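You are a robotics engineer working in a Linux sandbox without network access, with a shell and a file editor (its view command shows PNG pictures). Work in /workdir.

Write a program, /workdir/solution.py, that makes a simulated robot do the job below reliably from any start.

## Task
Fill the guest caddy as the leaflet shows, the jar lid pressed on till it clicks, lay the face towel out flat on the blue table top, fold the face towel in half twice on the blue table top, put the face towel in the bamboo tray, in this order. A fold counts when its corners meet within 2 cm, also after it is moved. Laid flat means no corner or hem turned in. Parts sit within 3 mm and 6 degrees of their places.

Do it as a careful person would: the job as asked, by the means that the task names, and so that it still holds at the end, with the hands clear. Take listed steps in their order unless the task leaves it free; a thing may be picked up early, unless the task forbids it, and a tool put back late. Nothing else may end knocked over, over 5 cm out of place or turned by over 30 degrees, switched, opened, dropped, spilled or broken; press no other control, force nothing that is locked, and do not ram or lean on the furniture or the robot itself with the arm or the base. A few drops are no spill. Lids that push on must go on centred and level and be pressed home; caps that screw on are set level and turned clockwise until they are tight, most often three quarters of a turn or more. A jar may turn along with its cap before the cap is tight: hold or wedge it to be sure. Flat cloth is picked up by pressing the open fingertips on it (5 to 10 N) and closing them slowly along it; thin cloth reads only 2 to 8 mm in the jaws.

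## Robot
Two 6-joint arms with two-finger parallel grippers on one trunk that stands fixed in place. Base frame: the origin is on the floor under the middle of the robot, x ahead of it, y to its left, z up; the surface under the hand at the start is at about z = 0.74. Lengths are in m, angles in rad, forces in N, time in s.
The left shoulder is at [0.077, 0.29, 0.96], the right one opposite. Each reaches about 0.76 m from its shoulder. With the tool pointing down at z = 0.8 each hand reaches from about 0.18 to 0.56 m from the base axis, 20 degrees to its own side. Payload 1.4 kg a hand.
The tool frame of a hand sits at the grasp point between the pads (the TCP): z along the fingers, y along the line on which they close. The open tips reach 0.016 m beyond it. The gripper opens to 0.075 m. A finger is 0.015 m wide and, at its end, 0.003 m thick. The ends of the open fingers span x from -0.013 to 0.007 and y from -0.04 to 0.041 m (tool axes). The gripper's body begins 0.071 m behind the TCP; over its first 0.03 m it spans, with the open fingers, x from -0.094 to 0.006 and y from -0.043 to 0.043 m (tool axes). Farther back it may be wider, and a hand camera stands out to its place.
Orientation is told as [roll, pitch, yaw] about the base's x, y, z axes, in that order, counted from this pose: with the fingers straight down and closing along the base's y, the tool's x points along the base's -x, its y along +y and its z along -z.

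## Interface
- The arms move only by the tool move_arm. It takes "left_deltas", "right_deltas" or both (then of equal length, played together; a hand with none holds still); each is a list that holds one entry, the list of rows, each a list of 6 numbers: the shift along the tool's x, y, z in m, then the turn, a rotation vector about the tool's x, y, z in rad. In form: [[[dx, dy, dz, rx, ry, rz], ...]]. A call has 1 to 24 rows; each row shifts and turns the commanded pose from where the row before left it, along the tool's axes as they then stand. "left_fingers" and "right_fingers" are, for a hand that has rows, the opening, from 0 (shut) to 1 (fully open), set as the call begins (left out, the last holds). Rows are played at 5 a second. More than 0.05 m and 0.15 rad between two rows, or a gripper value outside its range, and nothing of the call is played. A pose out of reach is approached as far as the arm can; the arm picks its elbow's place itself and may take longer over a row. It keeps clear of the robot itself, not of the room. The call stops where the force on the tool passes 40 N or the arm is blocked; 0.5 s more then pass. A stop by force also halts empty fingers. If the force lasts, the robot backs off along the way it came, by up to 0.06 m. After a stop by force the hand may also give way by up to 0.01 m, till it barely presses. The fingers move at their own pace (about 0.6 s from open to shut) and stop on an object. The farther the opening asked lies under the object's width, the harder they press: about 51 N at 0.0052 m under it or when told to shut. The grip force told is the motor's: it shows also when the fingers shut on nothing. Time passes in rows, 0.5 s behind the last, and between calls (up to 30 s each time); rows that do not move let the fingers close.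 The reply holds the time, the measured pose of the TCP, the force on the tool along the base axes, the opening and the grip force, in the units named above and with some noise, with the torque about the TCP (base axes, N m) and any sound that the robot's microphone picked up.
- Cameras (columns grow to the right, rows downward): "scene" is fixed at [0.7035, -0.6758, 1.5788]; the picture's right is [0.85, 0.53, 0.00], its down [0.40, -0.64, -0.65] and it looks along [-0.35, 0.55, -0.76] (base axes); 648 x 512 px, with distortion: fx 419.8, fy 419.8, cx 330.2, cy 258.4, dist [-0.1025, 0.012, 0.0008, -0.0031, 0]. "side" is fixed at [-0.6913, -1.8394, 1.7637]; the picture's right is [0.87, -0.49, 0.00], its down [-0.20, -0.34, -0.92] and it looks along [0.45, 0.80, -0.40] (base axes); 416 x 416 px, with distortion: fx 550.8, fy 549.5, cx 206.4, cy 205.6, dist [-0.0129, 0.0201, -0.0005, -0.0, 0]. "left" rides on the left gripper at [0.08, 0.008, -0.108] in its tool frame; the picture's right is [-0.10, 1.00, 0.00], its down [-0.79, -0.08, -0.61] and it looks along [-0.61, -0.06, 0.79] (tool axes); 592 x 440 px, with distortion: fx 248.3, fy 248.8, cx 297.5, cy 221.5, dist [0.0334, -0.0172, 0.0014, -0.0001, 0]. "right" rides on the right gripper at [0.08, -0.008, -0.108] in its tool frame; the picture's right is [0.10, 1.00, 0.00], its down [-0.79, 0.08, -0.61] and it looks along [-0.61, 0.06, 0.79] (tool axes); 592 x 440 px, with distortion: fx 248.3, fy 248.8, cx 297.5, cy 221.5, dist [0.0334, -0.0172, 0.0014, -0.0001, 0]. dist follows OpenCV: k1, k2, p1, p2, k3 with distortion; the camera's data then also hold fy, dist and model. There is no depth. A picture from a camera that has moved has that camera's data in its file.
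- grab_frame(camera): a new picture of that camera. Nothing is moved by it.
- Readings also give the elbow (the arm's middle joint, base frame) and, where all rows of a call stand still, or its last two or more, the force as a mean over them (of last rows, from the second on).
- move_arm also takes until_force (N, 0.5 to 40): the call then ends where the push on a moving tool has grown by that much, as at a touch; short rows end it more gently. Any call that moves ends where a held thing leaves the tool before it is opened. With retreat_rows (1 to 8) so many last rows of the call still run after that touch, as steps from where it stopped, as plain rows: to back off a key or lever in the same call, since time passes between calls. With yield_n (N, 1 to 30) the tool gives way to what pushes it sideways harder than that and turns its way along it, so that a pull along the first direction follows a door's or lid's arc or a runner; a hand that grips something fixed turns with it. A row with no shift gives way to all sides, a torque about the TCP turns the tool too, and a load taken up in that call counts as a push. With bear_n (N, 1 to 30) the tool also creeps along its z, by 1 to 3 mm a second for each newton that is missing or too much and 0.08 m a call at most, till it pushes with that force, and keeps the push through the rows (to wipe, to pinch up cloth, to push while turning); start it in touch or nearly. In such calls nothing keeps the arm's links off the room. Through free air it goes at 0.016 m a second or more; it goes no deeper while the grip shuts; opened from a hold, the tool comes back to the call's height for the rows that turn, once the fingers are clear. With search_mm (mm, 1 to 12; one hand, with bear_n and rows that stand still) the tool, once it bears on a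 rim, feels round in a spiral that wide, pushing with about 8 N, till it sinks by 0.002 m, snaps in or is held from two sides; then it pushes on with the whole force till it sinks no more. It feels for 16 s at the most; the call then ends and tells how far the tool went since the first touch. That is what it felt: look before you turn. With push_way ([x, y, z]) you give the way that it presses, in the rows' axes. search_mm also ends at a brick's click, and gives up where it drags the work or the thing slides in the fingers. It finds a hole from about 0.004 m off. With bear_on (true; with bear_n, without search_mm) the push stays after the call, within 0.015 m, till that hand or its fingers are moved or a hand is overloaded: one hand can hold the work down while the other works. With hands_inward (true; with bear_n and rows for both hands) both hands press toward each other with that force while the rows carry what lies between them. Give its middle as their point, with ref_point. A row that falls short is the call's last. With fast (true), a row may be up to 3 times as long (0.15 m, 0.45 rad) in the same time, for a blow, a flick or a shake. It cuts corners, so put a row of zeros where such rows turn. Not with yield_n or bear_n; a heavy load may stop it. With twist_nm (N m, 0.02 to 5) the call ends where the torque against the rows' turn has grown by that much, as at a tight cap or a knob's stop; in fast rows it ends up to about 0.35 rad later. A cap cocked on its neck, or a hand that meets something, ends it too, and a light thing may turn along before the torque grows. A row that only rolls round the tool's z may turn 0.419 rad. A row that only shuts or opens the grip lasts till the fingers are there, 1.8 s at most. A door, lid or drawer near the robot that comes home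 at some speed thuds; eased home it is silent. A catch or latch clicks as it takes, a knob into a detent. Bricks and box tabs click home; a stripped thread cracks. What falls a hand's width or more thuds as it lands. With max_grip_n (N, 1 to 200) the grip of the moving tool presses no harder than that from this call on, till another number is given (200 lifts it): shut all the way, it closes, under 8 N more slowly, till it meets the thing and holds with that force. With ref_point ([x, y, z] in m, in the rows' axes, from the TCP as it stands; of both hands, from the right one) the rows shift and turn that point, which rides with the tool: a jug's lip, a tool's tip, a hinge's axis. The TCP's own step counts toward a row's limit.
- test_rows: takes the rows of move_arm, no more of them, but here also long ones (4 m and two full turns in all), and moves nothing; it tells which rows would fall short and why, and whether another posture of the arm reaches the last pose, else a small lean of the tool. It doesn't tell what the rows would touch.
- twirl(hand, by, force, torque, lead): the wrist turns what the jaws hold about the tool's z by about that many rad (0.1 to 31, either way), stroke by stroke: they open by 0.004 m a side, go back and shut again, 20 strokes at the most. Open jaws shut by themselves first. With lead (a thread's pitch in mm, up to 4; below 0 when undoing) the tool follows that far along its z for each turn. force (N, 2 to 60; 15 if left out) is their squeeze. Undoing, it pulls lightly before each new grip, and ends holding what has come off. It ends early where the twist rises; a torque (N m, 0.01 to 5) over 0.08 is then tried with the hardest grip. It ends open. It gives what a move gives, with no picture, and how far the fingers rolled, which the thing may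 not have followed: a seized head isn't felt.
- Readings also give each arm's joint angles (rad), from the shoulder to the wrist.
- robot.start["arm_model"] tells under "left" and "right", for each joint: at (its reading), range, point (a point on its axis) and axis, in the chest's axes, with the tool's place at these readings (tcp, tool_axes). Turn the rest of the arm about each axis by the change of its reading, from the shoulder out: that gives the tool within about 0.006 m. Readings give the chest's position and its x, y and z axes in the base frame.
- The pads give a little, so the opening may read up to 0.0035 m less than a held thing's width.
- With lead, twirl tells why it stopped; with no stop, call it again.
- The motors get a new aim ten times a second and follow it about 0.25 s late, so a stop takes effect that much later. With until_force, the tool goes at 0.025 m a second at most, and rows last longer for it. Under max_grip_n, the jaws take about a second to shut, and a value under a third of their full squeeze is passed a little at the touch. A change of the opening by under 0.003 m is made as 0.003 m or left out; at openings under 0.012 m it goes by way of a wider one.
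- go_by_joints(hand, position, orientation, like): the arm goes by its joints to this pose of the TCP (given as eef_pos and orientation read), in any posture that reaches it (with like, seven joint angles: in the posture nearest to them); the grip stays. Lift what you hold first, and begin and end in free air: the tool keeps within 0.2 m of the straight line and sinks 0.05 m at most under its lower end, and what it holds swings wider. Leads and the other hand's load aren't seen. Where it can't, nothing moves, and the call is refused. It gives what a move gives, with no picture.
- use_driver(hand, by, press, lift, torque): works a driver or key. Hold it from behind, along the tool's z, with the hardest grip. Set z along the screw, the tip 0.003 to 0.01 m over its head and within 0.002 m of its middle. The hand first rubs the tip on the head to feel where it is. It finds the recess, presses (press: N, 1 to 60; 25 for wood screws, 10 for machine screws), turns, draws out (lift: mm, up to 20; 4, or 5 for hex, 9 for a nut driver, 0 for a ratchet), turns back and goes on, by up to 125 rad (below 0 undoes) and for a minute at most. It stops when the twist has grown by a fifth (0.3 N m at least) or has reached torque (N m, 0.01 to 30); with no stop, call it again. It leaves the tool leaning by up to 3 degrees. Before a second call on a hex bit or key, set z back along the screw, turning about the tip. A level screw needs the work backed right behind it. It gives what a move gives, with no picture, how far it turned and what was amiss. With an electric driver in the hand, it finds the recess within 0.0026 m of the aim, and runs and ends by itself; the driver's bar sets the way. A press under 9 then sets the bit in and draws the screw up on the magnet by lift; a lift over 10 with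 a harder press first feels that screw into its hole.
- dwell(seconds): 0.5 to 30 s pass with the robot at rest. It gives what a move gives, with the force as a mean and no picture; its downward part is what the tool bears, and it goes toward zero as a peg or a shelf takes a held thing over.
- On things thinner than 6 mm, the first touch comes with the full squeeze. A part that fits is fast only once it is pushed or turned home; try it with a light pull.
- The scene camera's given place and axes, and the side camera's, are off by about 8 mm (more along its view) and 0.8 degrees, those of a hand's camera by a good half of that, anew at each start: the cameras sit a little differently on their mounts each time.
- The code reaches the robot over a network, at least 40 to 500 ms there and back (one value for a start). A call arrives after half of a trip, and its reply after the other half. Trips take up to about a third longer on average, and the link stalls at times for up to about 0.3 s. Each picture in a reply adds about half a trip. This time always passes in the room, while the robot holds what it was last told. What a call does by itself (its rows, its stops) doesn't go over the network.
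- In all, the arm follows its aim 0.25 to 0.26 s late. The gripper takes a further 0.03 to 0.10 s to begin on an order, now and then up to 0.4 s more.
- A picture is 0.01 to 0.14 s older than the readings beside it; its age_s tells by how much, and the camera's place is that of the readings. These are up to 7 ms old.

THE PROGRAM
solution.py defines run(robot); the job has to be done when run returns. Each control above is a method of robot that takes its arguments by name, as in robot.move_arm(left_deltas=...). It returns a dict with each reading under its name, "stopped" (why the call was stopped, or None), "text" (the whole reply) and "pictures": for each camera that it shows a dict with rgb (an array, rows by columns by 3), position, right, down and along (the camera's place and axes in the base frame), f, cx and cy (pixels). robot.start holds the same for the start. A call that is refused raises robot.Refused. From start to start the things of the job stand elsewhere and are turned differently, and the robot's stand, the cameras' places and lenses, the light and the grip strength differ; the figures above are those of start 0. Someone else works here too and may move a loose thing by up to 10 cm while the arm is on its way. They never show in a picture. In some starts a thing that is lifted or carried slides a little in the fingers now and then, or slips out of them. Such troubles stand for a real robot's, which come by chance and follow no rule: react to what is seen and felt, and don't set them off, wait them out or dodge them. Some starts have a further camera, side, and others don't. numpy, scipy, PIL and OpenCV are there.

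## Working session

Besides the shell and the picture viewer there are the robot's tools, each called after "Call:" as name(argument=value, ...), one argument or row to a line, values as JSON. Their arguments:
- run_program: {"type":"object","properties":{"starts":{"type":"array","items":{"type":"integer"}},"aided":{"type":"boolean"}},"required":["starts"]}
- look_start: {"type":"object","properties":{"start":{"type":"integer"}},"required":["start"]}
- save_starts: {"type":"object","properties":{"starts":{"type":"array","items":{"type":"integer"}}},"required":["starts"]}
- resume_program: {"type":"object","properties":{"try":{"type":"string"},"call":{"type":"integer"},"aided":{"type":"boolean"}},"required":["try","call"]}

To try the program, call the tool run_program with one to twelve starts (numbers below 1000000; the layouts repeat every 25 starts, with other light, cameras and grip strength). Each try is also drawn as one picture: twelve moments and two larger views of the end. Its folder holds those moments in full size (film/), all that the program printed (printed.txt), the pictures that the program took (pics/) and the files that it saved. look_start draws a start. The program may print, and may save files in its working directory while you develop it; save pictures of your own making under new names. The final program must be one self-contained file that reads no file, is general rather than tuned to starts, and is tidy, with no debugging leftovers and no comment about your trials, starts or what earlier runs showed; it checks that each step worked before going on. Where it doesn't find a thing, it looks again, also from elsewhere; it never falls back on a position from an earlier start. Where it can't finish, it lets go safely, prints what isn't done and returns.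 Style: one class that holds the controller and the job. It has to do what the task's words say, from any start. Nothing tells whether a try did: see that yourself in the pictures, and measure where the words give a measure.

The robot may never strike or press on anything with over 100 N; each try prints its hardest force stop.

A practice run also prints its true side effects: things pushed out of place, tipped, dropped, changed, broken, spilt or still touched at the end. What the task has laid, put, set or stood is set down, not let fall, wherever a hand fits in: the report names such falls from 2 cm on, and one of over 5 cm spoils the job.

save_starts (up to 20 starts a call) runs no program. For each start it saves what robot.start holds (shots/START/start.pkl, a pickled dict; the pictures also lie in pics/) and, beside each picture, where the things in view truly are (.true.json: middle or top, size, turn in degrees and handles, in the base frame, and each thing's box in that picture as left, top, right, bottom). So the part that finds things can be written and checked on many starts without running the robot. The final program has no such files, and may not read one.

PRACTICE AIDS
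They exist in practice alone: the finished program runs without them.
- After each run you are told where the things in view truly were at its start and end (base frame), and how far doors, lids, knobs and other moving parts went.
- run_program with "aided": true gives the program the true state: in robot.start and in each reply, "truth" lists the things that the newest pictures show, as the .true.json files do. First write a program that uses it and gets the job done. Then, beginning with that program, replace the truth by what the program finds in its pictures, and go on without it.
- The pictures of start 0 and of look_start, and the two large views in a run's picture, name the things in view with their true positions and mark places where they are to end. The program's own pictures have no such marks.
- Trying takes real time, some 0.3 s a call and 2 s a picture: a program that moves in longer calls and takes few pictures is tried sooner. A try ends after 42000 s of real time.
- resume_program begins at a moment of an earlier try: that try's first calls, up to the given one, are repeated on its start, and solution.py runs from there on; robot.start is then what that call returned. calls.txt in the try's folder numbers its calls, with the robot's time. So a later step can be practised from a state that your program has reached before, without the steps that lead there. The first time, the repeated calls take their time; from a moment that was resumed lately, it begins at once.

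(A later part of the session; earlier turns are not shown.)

View /workdir/view/a.png

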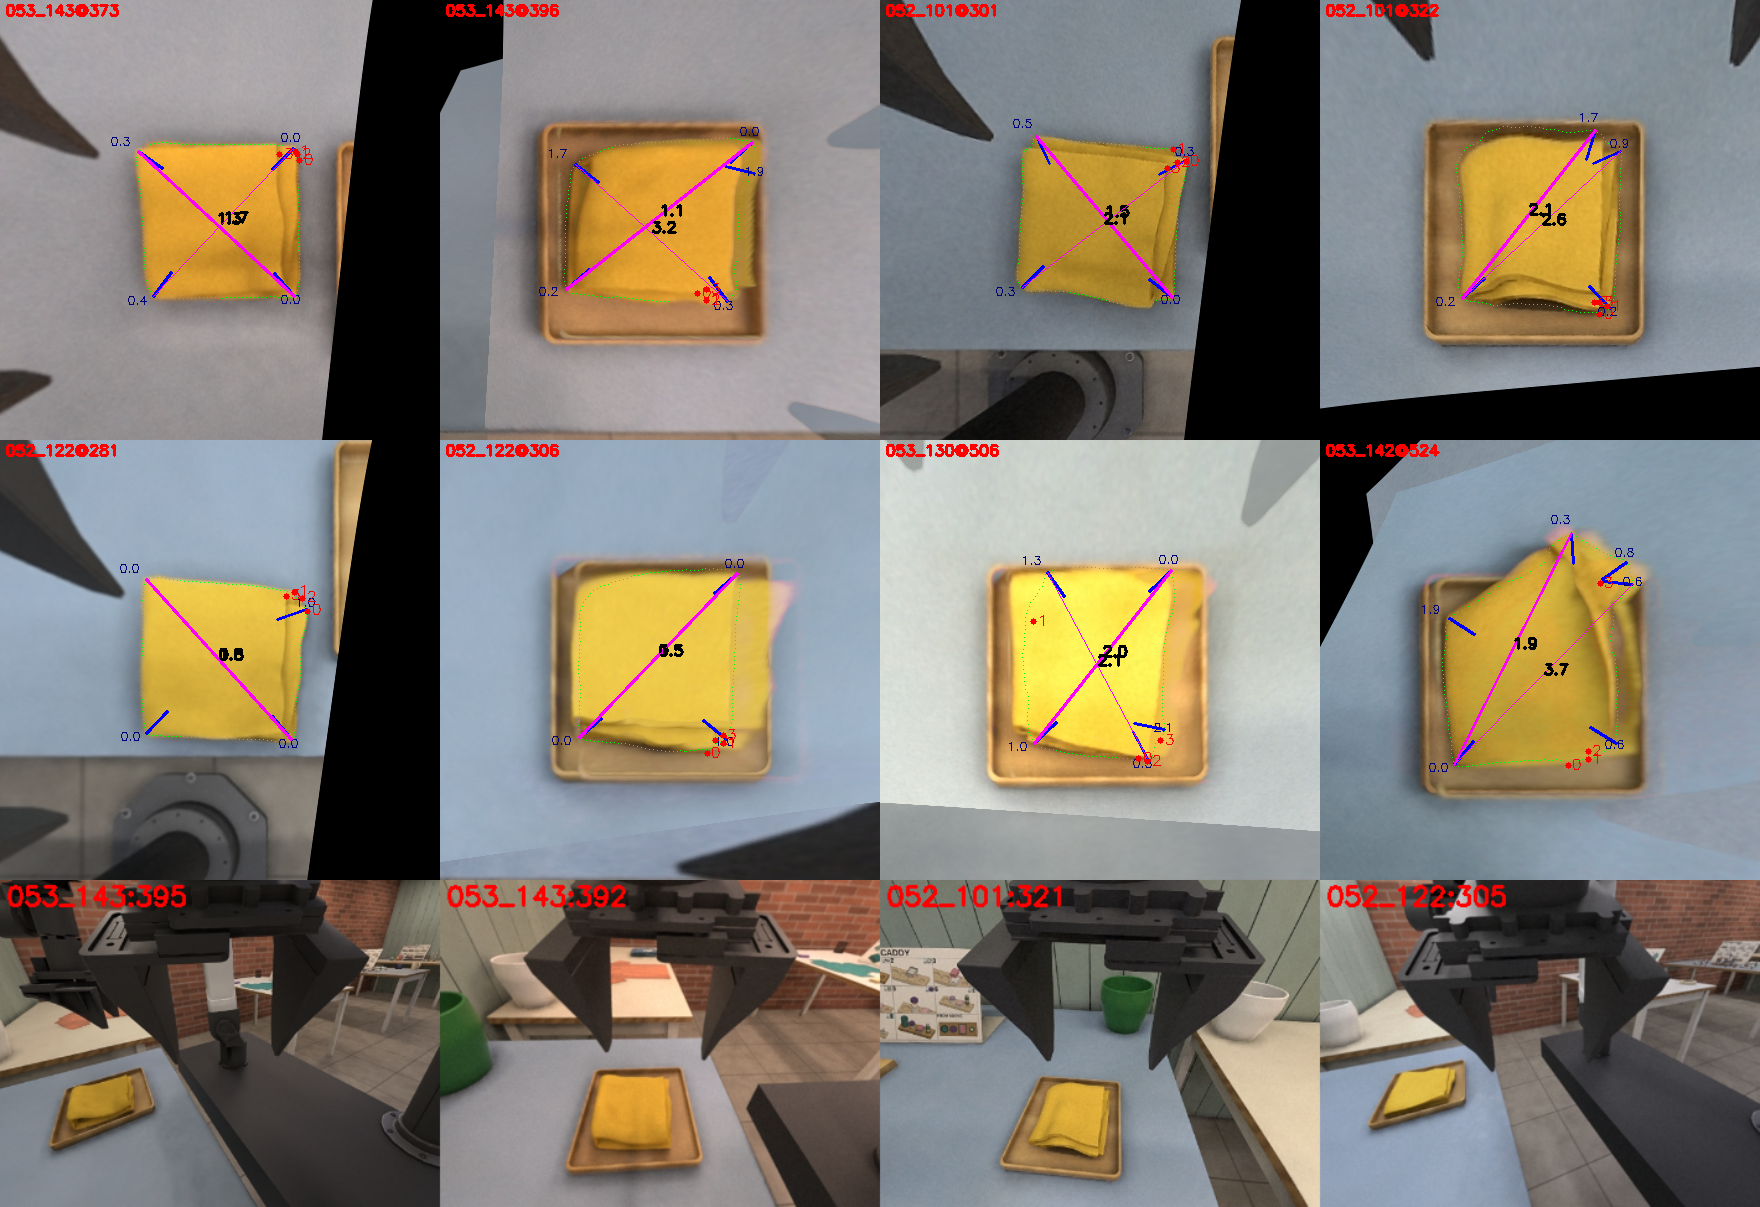

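```bash
cd /workdir/dev; sed -n 1,79p ../src/30_vision.py; cat > t_tm.py <<'E'
from lib import *
ims=[]
for r,k in (('053_start143',392),('052_start101',321),('052_start122',302),('053_start130',502),('053_start142',520),('049_start38',322)):
    try: D=run_log(r); S=states(r)
    except Exception as e: print(e); continue
    k=max(s for s in S if s<=k+1 and D['calls'][s-1][1].get('camera')=='right'); J=job_at(D,S,k); v=J.look('right'); c=J.things['tray'].p
    g=np.moveaxis(np.mgrid[c[0]+.12:c[0]-.1199:-.001,c[1]+.12:c[1]-.1199:-.001],0,-1); px=project(v,np.dstack([g,np.full(g.shape[:2],.756)]))
    rgb=sample(v.rgb,px)[...,::-1].astype(np.uint8); b=sample(v.blue,px); rd=sample(v.red,px)
    cm=lambda x:cv2.applyColorMap(np.clip(x*255,0,255).astype(np.uint8),cv2.COLORMAP_TURBO)
    ims.append(np.vstack([rgb,cm(-b/1.6),cm(rd/.8),cm(-(b+rd)/1.2)])); print(r,k,'mid',np.median(b[100:140,100:140]),np.median(rd[100:140,100:140]),glare(v))
cv2.imwrite('/workdir/view/a.png',np.hstack(ims))
E
python t_tm.py
```

```text
# ---------------------------------------------------------------------------- pictures

def make_view(picture):
    """A picture with its lens and its camera's place; axes holds right, down and along as rows."""
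    axes = np.array([picture["right"], picture["down"], picture["along"]], float)
    matrix = np.array([[picture["f"], 0.0, picture["cx"]],
                       [0.0, picture.get("fy", picture["f"]), picture["cy"]], [0.0, 0.0, 1.0]])
    return Record(rgb=np.asarray(picture["rgb"], np.float32), matrix=matrix,
                  dist=np.array(picture.get("dist", np.zeros(5)), float),
                  place=np.array(picture["position"], float), axes=rot(rotvec(axes)), masks={})


def project(view, points):
    local = (points - view.place) @ view.axes.T
    depth = np.maximum(local[..., 2], norm(local[..., :2]) / 8 + 1e-6)
    x, y = local[..., 0] / depth, local[..., 1] / depth
    k1, k2, p1, p2, k3 = view.dist
    r2 = np.minimum(x * x + y * y, 2.6)
    radial = 1 + r2 * (k1 + r2 * (k2 + r2 * k3))
    xy = np.stack([x * radial + 2 * p1 * x * y + p2 * (r2 + 2 * x * x),
                   y * radial + 2 * p2 * x * y + p1 * (r2 + 2 * y * y)], -1)
    return xy * np.diag(view.matrix)[:2] + view.matrix[:2, 2]


def on_plane(view, pixels, z):
    """Where the rays through the pixels meet the level z."""
    xy = cv2.undistortPoints(np.array(pixels, float).reshape(-1, 1, 2), view.matrix, view.dist)
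    rays = np.column_stack([xy[:, 0], np.ones(len(xy))]) @ view.axes
    return view.place + rays * ((z - view.place[2]) / np.minimum(rays[:, 2:], -1e-3))


def sample(image, pixels, outside=0.0):
    """The image at the given places, an array of shape (n, 2) or (n, m, 2)."""
    pixels = np.asarray(pixels, np.float32)
    grid = pixels.reshape(len(pixels), -1, 2)
    values = cv2.remap(image, grid[..., 0], grid[..., 1], cv2.INTER_LINEAR,
                       borderMode=cv2.BORDER_CONSTANT, borderValue=(outside,) * 3)
    return values.reshape(pixels.shape[:-1] + image.shape[2:])


def in_picture(view, pixels, border=3):
    size = np.array(view.rgb.shape[1::-1])
    return ((pixels >= border) & (pixels < size - border)).all(-1)


def glare(view):
    """The share of the picture's upper half that is overexposed."""
    return (view.rgb[:len(view.rgb) // 2, :, 1] > 250).mean()


def table_colour(view):
    """The colour of the table top in this picture, or None where too little of it shows."""
    grid = np.mgrid[0.3:0.6:0.006, -0.45:0.5:0.006].reshape(2, -1).T
    pixels = project(view, np.column_stack([grid, np.full(len(grid), TABLE)]))
    pixels = pixels[in_picture(view, pixels)]
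    if len(pixels) < 300:
        return None
    colours = sample(cv2.blur(view.rgb, (3, 3)), pixels) + 4
    chroma = np.log(colours[:, [0, 2]] / colours[:, [1]])
    bluish = (chroma[:, 1] - chroma[:, 0] > -0.08) & (chroma[:, 0] > -0.35) \
        & (chroma[:, 0] < 0.12) & (chroma[:, 1] < 0.25) & (colours[:, 1] > 75)
    if bluish.sum() < max(250, 0.3 * len(pixels)):
        return None
    middle = np.median(chroma[bluish], 0)
    return np.median(colours[bluish & (norm(chroma - middle) < 0.06)], 0)


def balance(view, table):
    """Gives the view its colours as counted from the table's, and marks what is dark grey."""
    logs = np.log((cv2.GaussianBlur(view.rgb, (0, 0), 0.9) + 4) / table.astype(np.float32))
    view.red, view.blue = logs[..., 0] - logs[..., 1], logs[..., 2] - logs[..., 1]
    view.light = logs[..., 1]
    grey = (np.abs(view.red - 0.1) < 0.2) & (np.abs(view.blue + 0.12) < 0.22)
    dark = (grey & (view.light < -0.75)).astype(np.uint8)
    view.dark = cv2.morphologyEx(dark, cv2.MORPH_OPEN, np.ones((3, 3), np.uint8))


053_start143 392 mid -1.1561625 0.3084523 0.0
052_start101 321 mid -1.1250038 0.31583664 0.0
052_start122 302 mid -1.076117 0.2728294 0.0
053_start130 502 mid -0.96387696 0.06780411 0.10118243243243243
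053_start142 520 mid -1.1379163 0.32010058 0.0
049_start38 323 mid -1.0916471 0.28487518 0.01628531941031941
```

View /workdir/view/a.png

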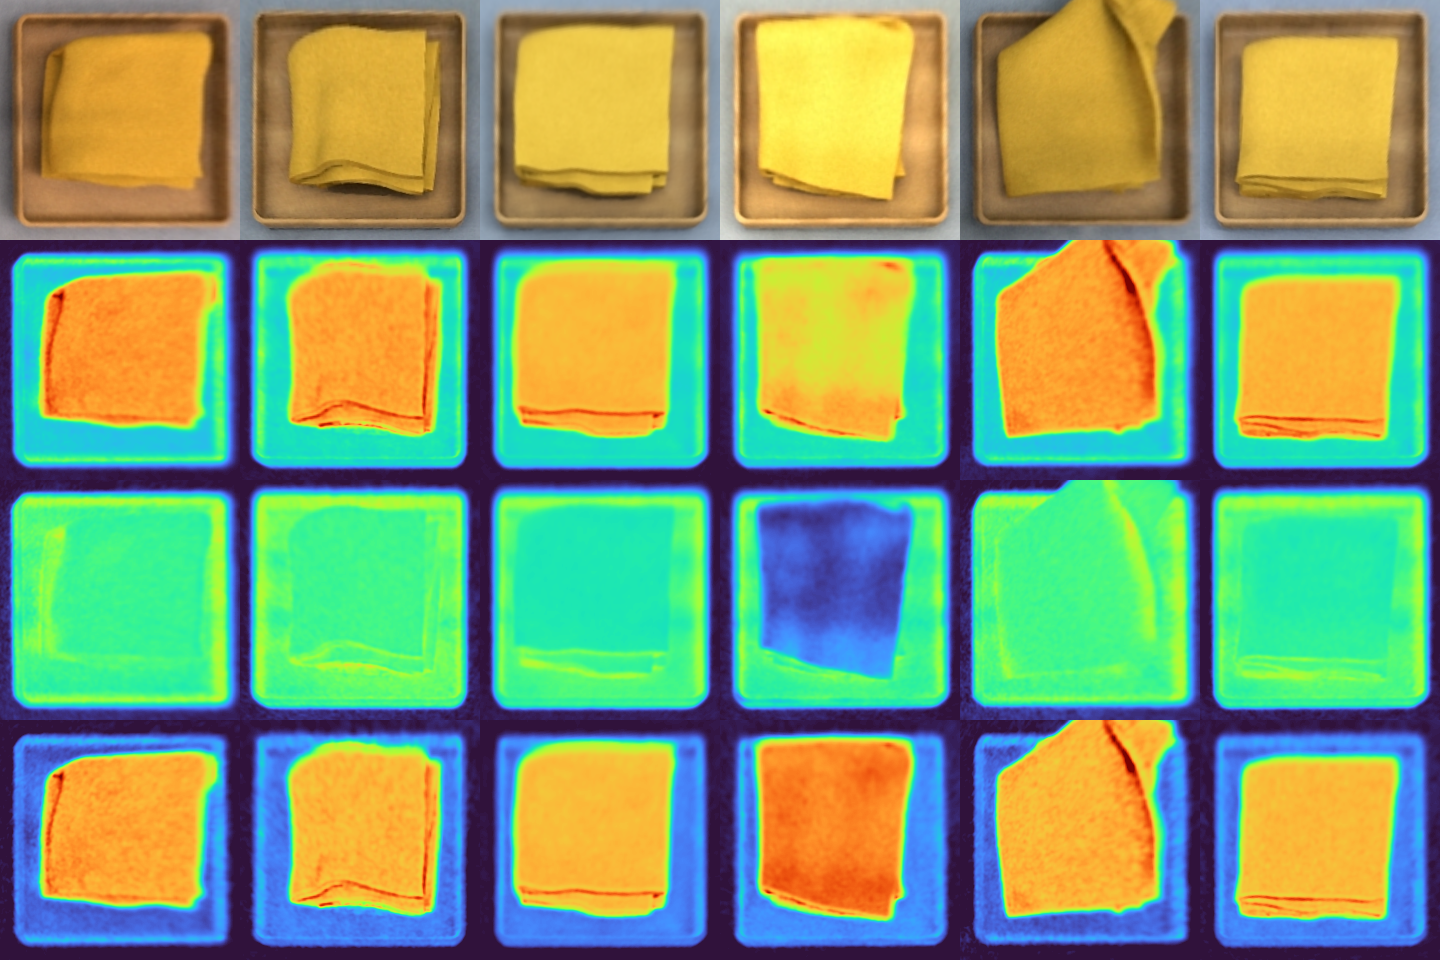

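```bash
cd /workdir/dev; cp -r ../src src_054; cat ed.py; cat > e1.py <<'E'
from ed import edit
edit('src/35_cloth.py',
("[np.clip(-view.blue / 0.9, 0, 1) * near]", "[np.clip(-view.blue - view.red, 0, 1) * near]"),
)
E
python e1.py; python t_half.py 052 053 054; python t_half3.py f1 | cut -c1-90; python t_half3.py f2;  python t_half3.py tray
```

```text
def edit(p,*pairs):
    p='/workdir/'+p; s=open(p).read()
    for pr in pairs:
        if len(pr)==2:
            assert s.count(pr[0])>=1,(p,pr[0]); s=s.replace(*pr)
        else:
            a=s.index(pr[0]); b=s.index(pr[1],a+1) if pr[1] else len(s); s=s[:a]+pr[2]+s[b:]
    open(p,'w').write(s)
 4 054_181@374 L   2,  0 R   4,  0  6.7  5.1 |  8.1  5.4 |  0.4  0.6
 5 053_129@426 L   4,  4 R   2,  2  3.3  3.7 |  4.2  4.5 |  0.7  0.2
 5 053_142@736 L   4,  3 R   5,  1  5.0  8.0 |  5.3  9.2 |  0.8  0.6
 6 054_201@435 L   4,  2 R   6,  2  4.3  5.8 |  6.1  7.4 |  1.0  0.6
 6 054_226@406 L   6,  0 R   3, -2  5.3  8.4 |  6.4  9.2 |  0.7  1.2
 7 052_100@364 L   6, -1 R   2,  0  5.2  5.6 |  7.1  7.1 |  1.2  0.7
 7 053_145@205 L   7,  0 R  -1,  0  4.0  6.9 |  5.0  8.5 |  0.5  0.7
 7 054_201@116 L   3,  3 R   5,  5  4.8 10.7 |  5.4 12.0 |  1.5  0.6
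 7 054_215@305 L   4,  0 R   6,  4  5.4  9.3 |  6.2 10.3 |  0.4  0.6
 7 054_231@130 L   2, -5 R   6, -3  3.3  5.3 |  3.3  6.1 |  1.2  0.6
 8 053_140@441 L   7, -3 R   4,  0  7.5  5.2 |  9.6  5.2 |  0.3  0.2
 8 054_206@114 L   5,  4 R   6,  5  4.6 11.2 |  6.3 12.3 |  0.7  0.2
 9 053_130@263 L   8,  4 R   4,  5  3.6  8.8 |  4.5  9.6 |  0.4  0.6
 9 053_133@229 L   2,  4 R   7,  5  4.8 11.2 |  6.4 12.7 |  0.7  0.5
 9 053_133@405 L   8,  4 R   3,  1  6.2  6.2 |  6.7  7.6 |  0.8  0.7
 9 053_143@354 L   5,  0 R   9,  2  5.1  8.1 |  5.9  9.6 |  0.7  0.7
 9 054_115@255 L   5,  5 R   4,  8  4.7  2.2 |  5.5  2.2 |  0.2  1.0
 9 054_151@255 L   8,  0 R   2,  1  7.3  4.5 |  9.3  5.5 |  0.7  0.8
 9 054_176@231 L   5,  3 R   1,  9  7.2  9.5 |  8.4 10.7 |  0.5  0.8
 9 054_181@124 L   5,  4 R   7,  6  3.9 12.3 |  5.5 13.4 |  0.8  0.4
 9 054_201@274 L   5,  0 R   8,  0  6.6  6.1 |  7.4  7.6 |  0.5  0.7
10 052_122@264 L  -6,  8 R   4,  7  6.5 10.6 |  6.5 12.0 |  1.0  0.5
10 054_176@101 L   8,  6 R  -1,  5  5.5  8.5 |  5.9 10.0 |  1.4  0.5
10 054_226@106 L   2,  4 R   4,  9  6.3 10.0 |  8.7 11.2 |  0.8  0.7
11 054_156@344 L  10, -2 R   7, -4  3.0  4.9 |  4.2  6.2 |  1.1  0.3
12 053_129@219 L  -7, 10 R   4,  7  7.6  8.9 |  7.6  9.6 |  0.4  1.0
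12 054_206@356 L   6,  7 R  10,  7  4.8 12.5 |  6.1 13.3 |  0.7  1.2
13 052_101@282 L  11,  0 R  12,  4  5.4  6.6 |  6.7  8.7 |  0.8  0.9
13 053_145@350 L   5,-10 R  -8,-11 12.0  7.1 | 13.2  7.8 |  0.7  0.7
13 054_190@382 L  11, -7 R   6, -3  4.5  5.0 |  4.5  5.1 |  2.3  0.7
14 054_115@102 L  -8, 11 R   7,  7  8.2 11.6 |  8.2 13.1 |  0.8  1.3
15 053_126@398 L   8,-11 R -11,-10 13.1 11.5 | 13.8 11.7 |  0.7  1.8
15 053_145@527 L   6,  1 R  15,  1  4.1  7.3 |  4.1  8.8 |  0.7  0.5
15 054_215@155 L   0,  4 R  14,  5  3.8 10.7 |  4.6 13.0 |  0.4  0.4
17 054_190@242 L -10, 12 R  12, 12  9.1 12.5 |  9.8 12.5 |  1.8  3.6
19 054_156@187 L   6,  7 R -17, -9  6.4 12.3 |  8.5 14.0 |  0.4  3.3
24 054_190@71 L  -9, 12 R  18, 15 10.1 18.4 | 10.9 19.4 |  1.0  3.0
25 054_151@157 L   5,  9 R -23, -9  3.9 11.4 |  5.6 15.2 |  1.0  5.0
25 054_181@259 L  18,-18 R  -5,-17 18.9  9.4 | 20.7  9.6 |  7.2  0.3
27 053_140@101 L   0, 11 R  23, 12  8.3 14.0 |  9.3 17.5 |  0.2  4.3
33 053_132@250 L -29, 14 R   1, 11 20.7  7.3 | 20.7  7.3 |  8.4  1.0
40 053_140@209 L  11,-19 R -34,-20 18.2 13.6 | 18.2 23.8 |  4.9  8.6
41 053_126@134 L  38,  1 R -41,  1 14.7  5.5 | 16.3  6.3 |  0.5  0.7
42 053_126@255 L  38,-18 R  18,-15 23.2  9.0 | 23.2 10.3 |  6.0  0.4
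46 053_131@163 L -45,  9 R -26, 10 16.6 12.3 | 17.1 14.8 |  3.5  0.6
46 053_131@316 L -44, 10 R -25, 12 14.2  8.0 | 15.8  8.3 |  2.4  0.4
47 054_156@93 L   7, 46 R   2,-20 18.6  6.1 | 18.6  9.1 |  4.3  1.5
49 053_142@464 L -48, 10 R   2,-15 14.2 13.8 | 18.0 13.8 |  4.0  2.7
50 053_130@407 L   9,-26 R  35,-35 15.5 11.9 | 16.2 13.7 |  3.6  1.0
16 052_100@383   1,  0   2, -1  -5, 12 sides [146 146 154 146] miss [4 2 2 4] fit 3  2.8 |  4.3 |  1.5
20 052_101@301  12,  5   2, -8  -7,  9 sides [149 153 154 144] miss [3 9 7 8] fit 7  9.9 |  9.9 |  1.9
20 053_143@373   9,  3   6,  1   6, 19 sides [145 145 154 149] miss [5 3 4 7] fit 5  5.5 |  6.1 |  0.7
25 052_122@281   5,  8 -12, -5   1, 16 sides [145 144 157 151] miss [ 5  1 11  4] fit 7 16.9 | 18.2 |  0.9
35 053_142@481   4,-12  17,-11 -13,  5 sides [147 148 153 139] miss [ 2  7  4 11] fit 8  5.0 |  5.4 |  0.6
36 053_132@285   1, 11 -22, -7   5, 14 sides [149 151 155 157] miss [ 3  2 11  4] fit 9 18.4 | 18.5 |  2.9
65 053_130@445  38,-36  65, -1  57, -7 sides [153 150 155 167] miss [ 2  6 14  9] fit 14 27.4 | 28.2 |  7.8
11 053_143@396  -6, -9  -6, -9   4, -8 sides [156 159 168 136] miss [ 6  4  8 11] fit 8  9.1 |  9.1 |  2.0
13 052_101@322   2, 13  -8,  7   3,  8 sides [144 165 148 158] miss [ 1  6 13 17] fit 11  9.7 |  9.7 |  0.6
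24 052_122@306  -2, -8 -13,  6   5, -7 sides [153 172 156 150] miss [ 8 12  4 11] fit 8 15.7 | 17.5 |  1.1
31 053_132@317   2,  8 -17, -4   9, 12 sides [147 148 152 156] miss [ 4  4 12  3] fit 9  6.4 |  6.4 |  0.5
35 053_132@335   3,  6 -17, -7  11, 12 sides [147 147 153 156] miss [ 3  5 13  4] fit 10  7.2 |  7.2 |  1.1
36 053_142@499   3,-16  18,-17 -17, -8 sides [147 146 146 138] miss [ 2  8  1 11] fit 7 10.3 | 10.6 |  0.9
37 053_132@301   4,  9 -19, -6  10, 15 sides [147 147 155 156] miss [ 3  4 13  4] fit 10  6.0 |  6.0 |  0.7
62 053_130@463  40,-33  54,-21  61,-10 sides [152 148 142 164] miss [4 5 9 8] fit 7  4.9 |  6.7 |  0.8
63 053_130@481 -41, 34   8, -3  19, 18 sides [149 137 144 159] miss [4 3 9 8] fit 6  4.5 |  5.3 |  0.5
```

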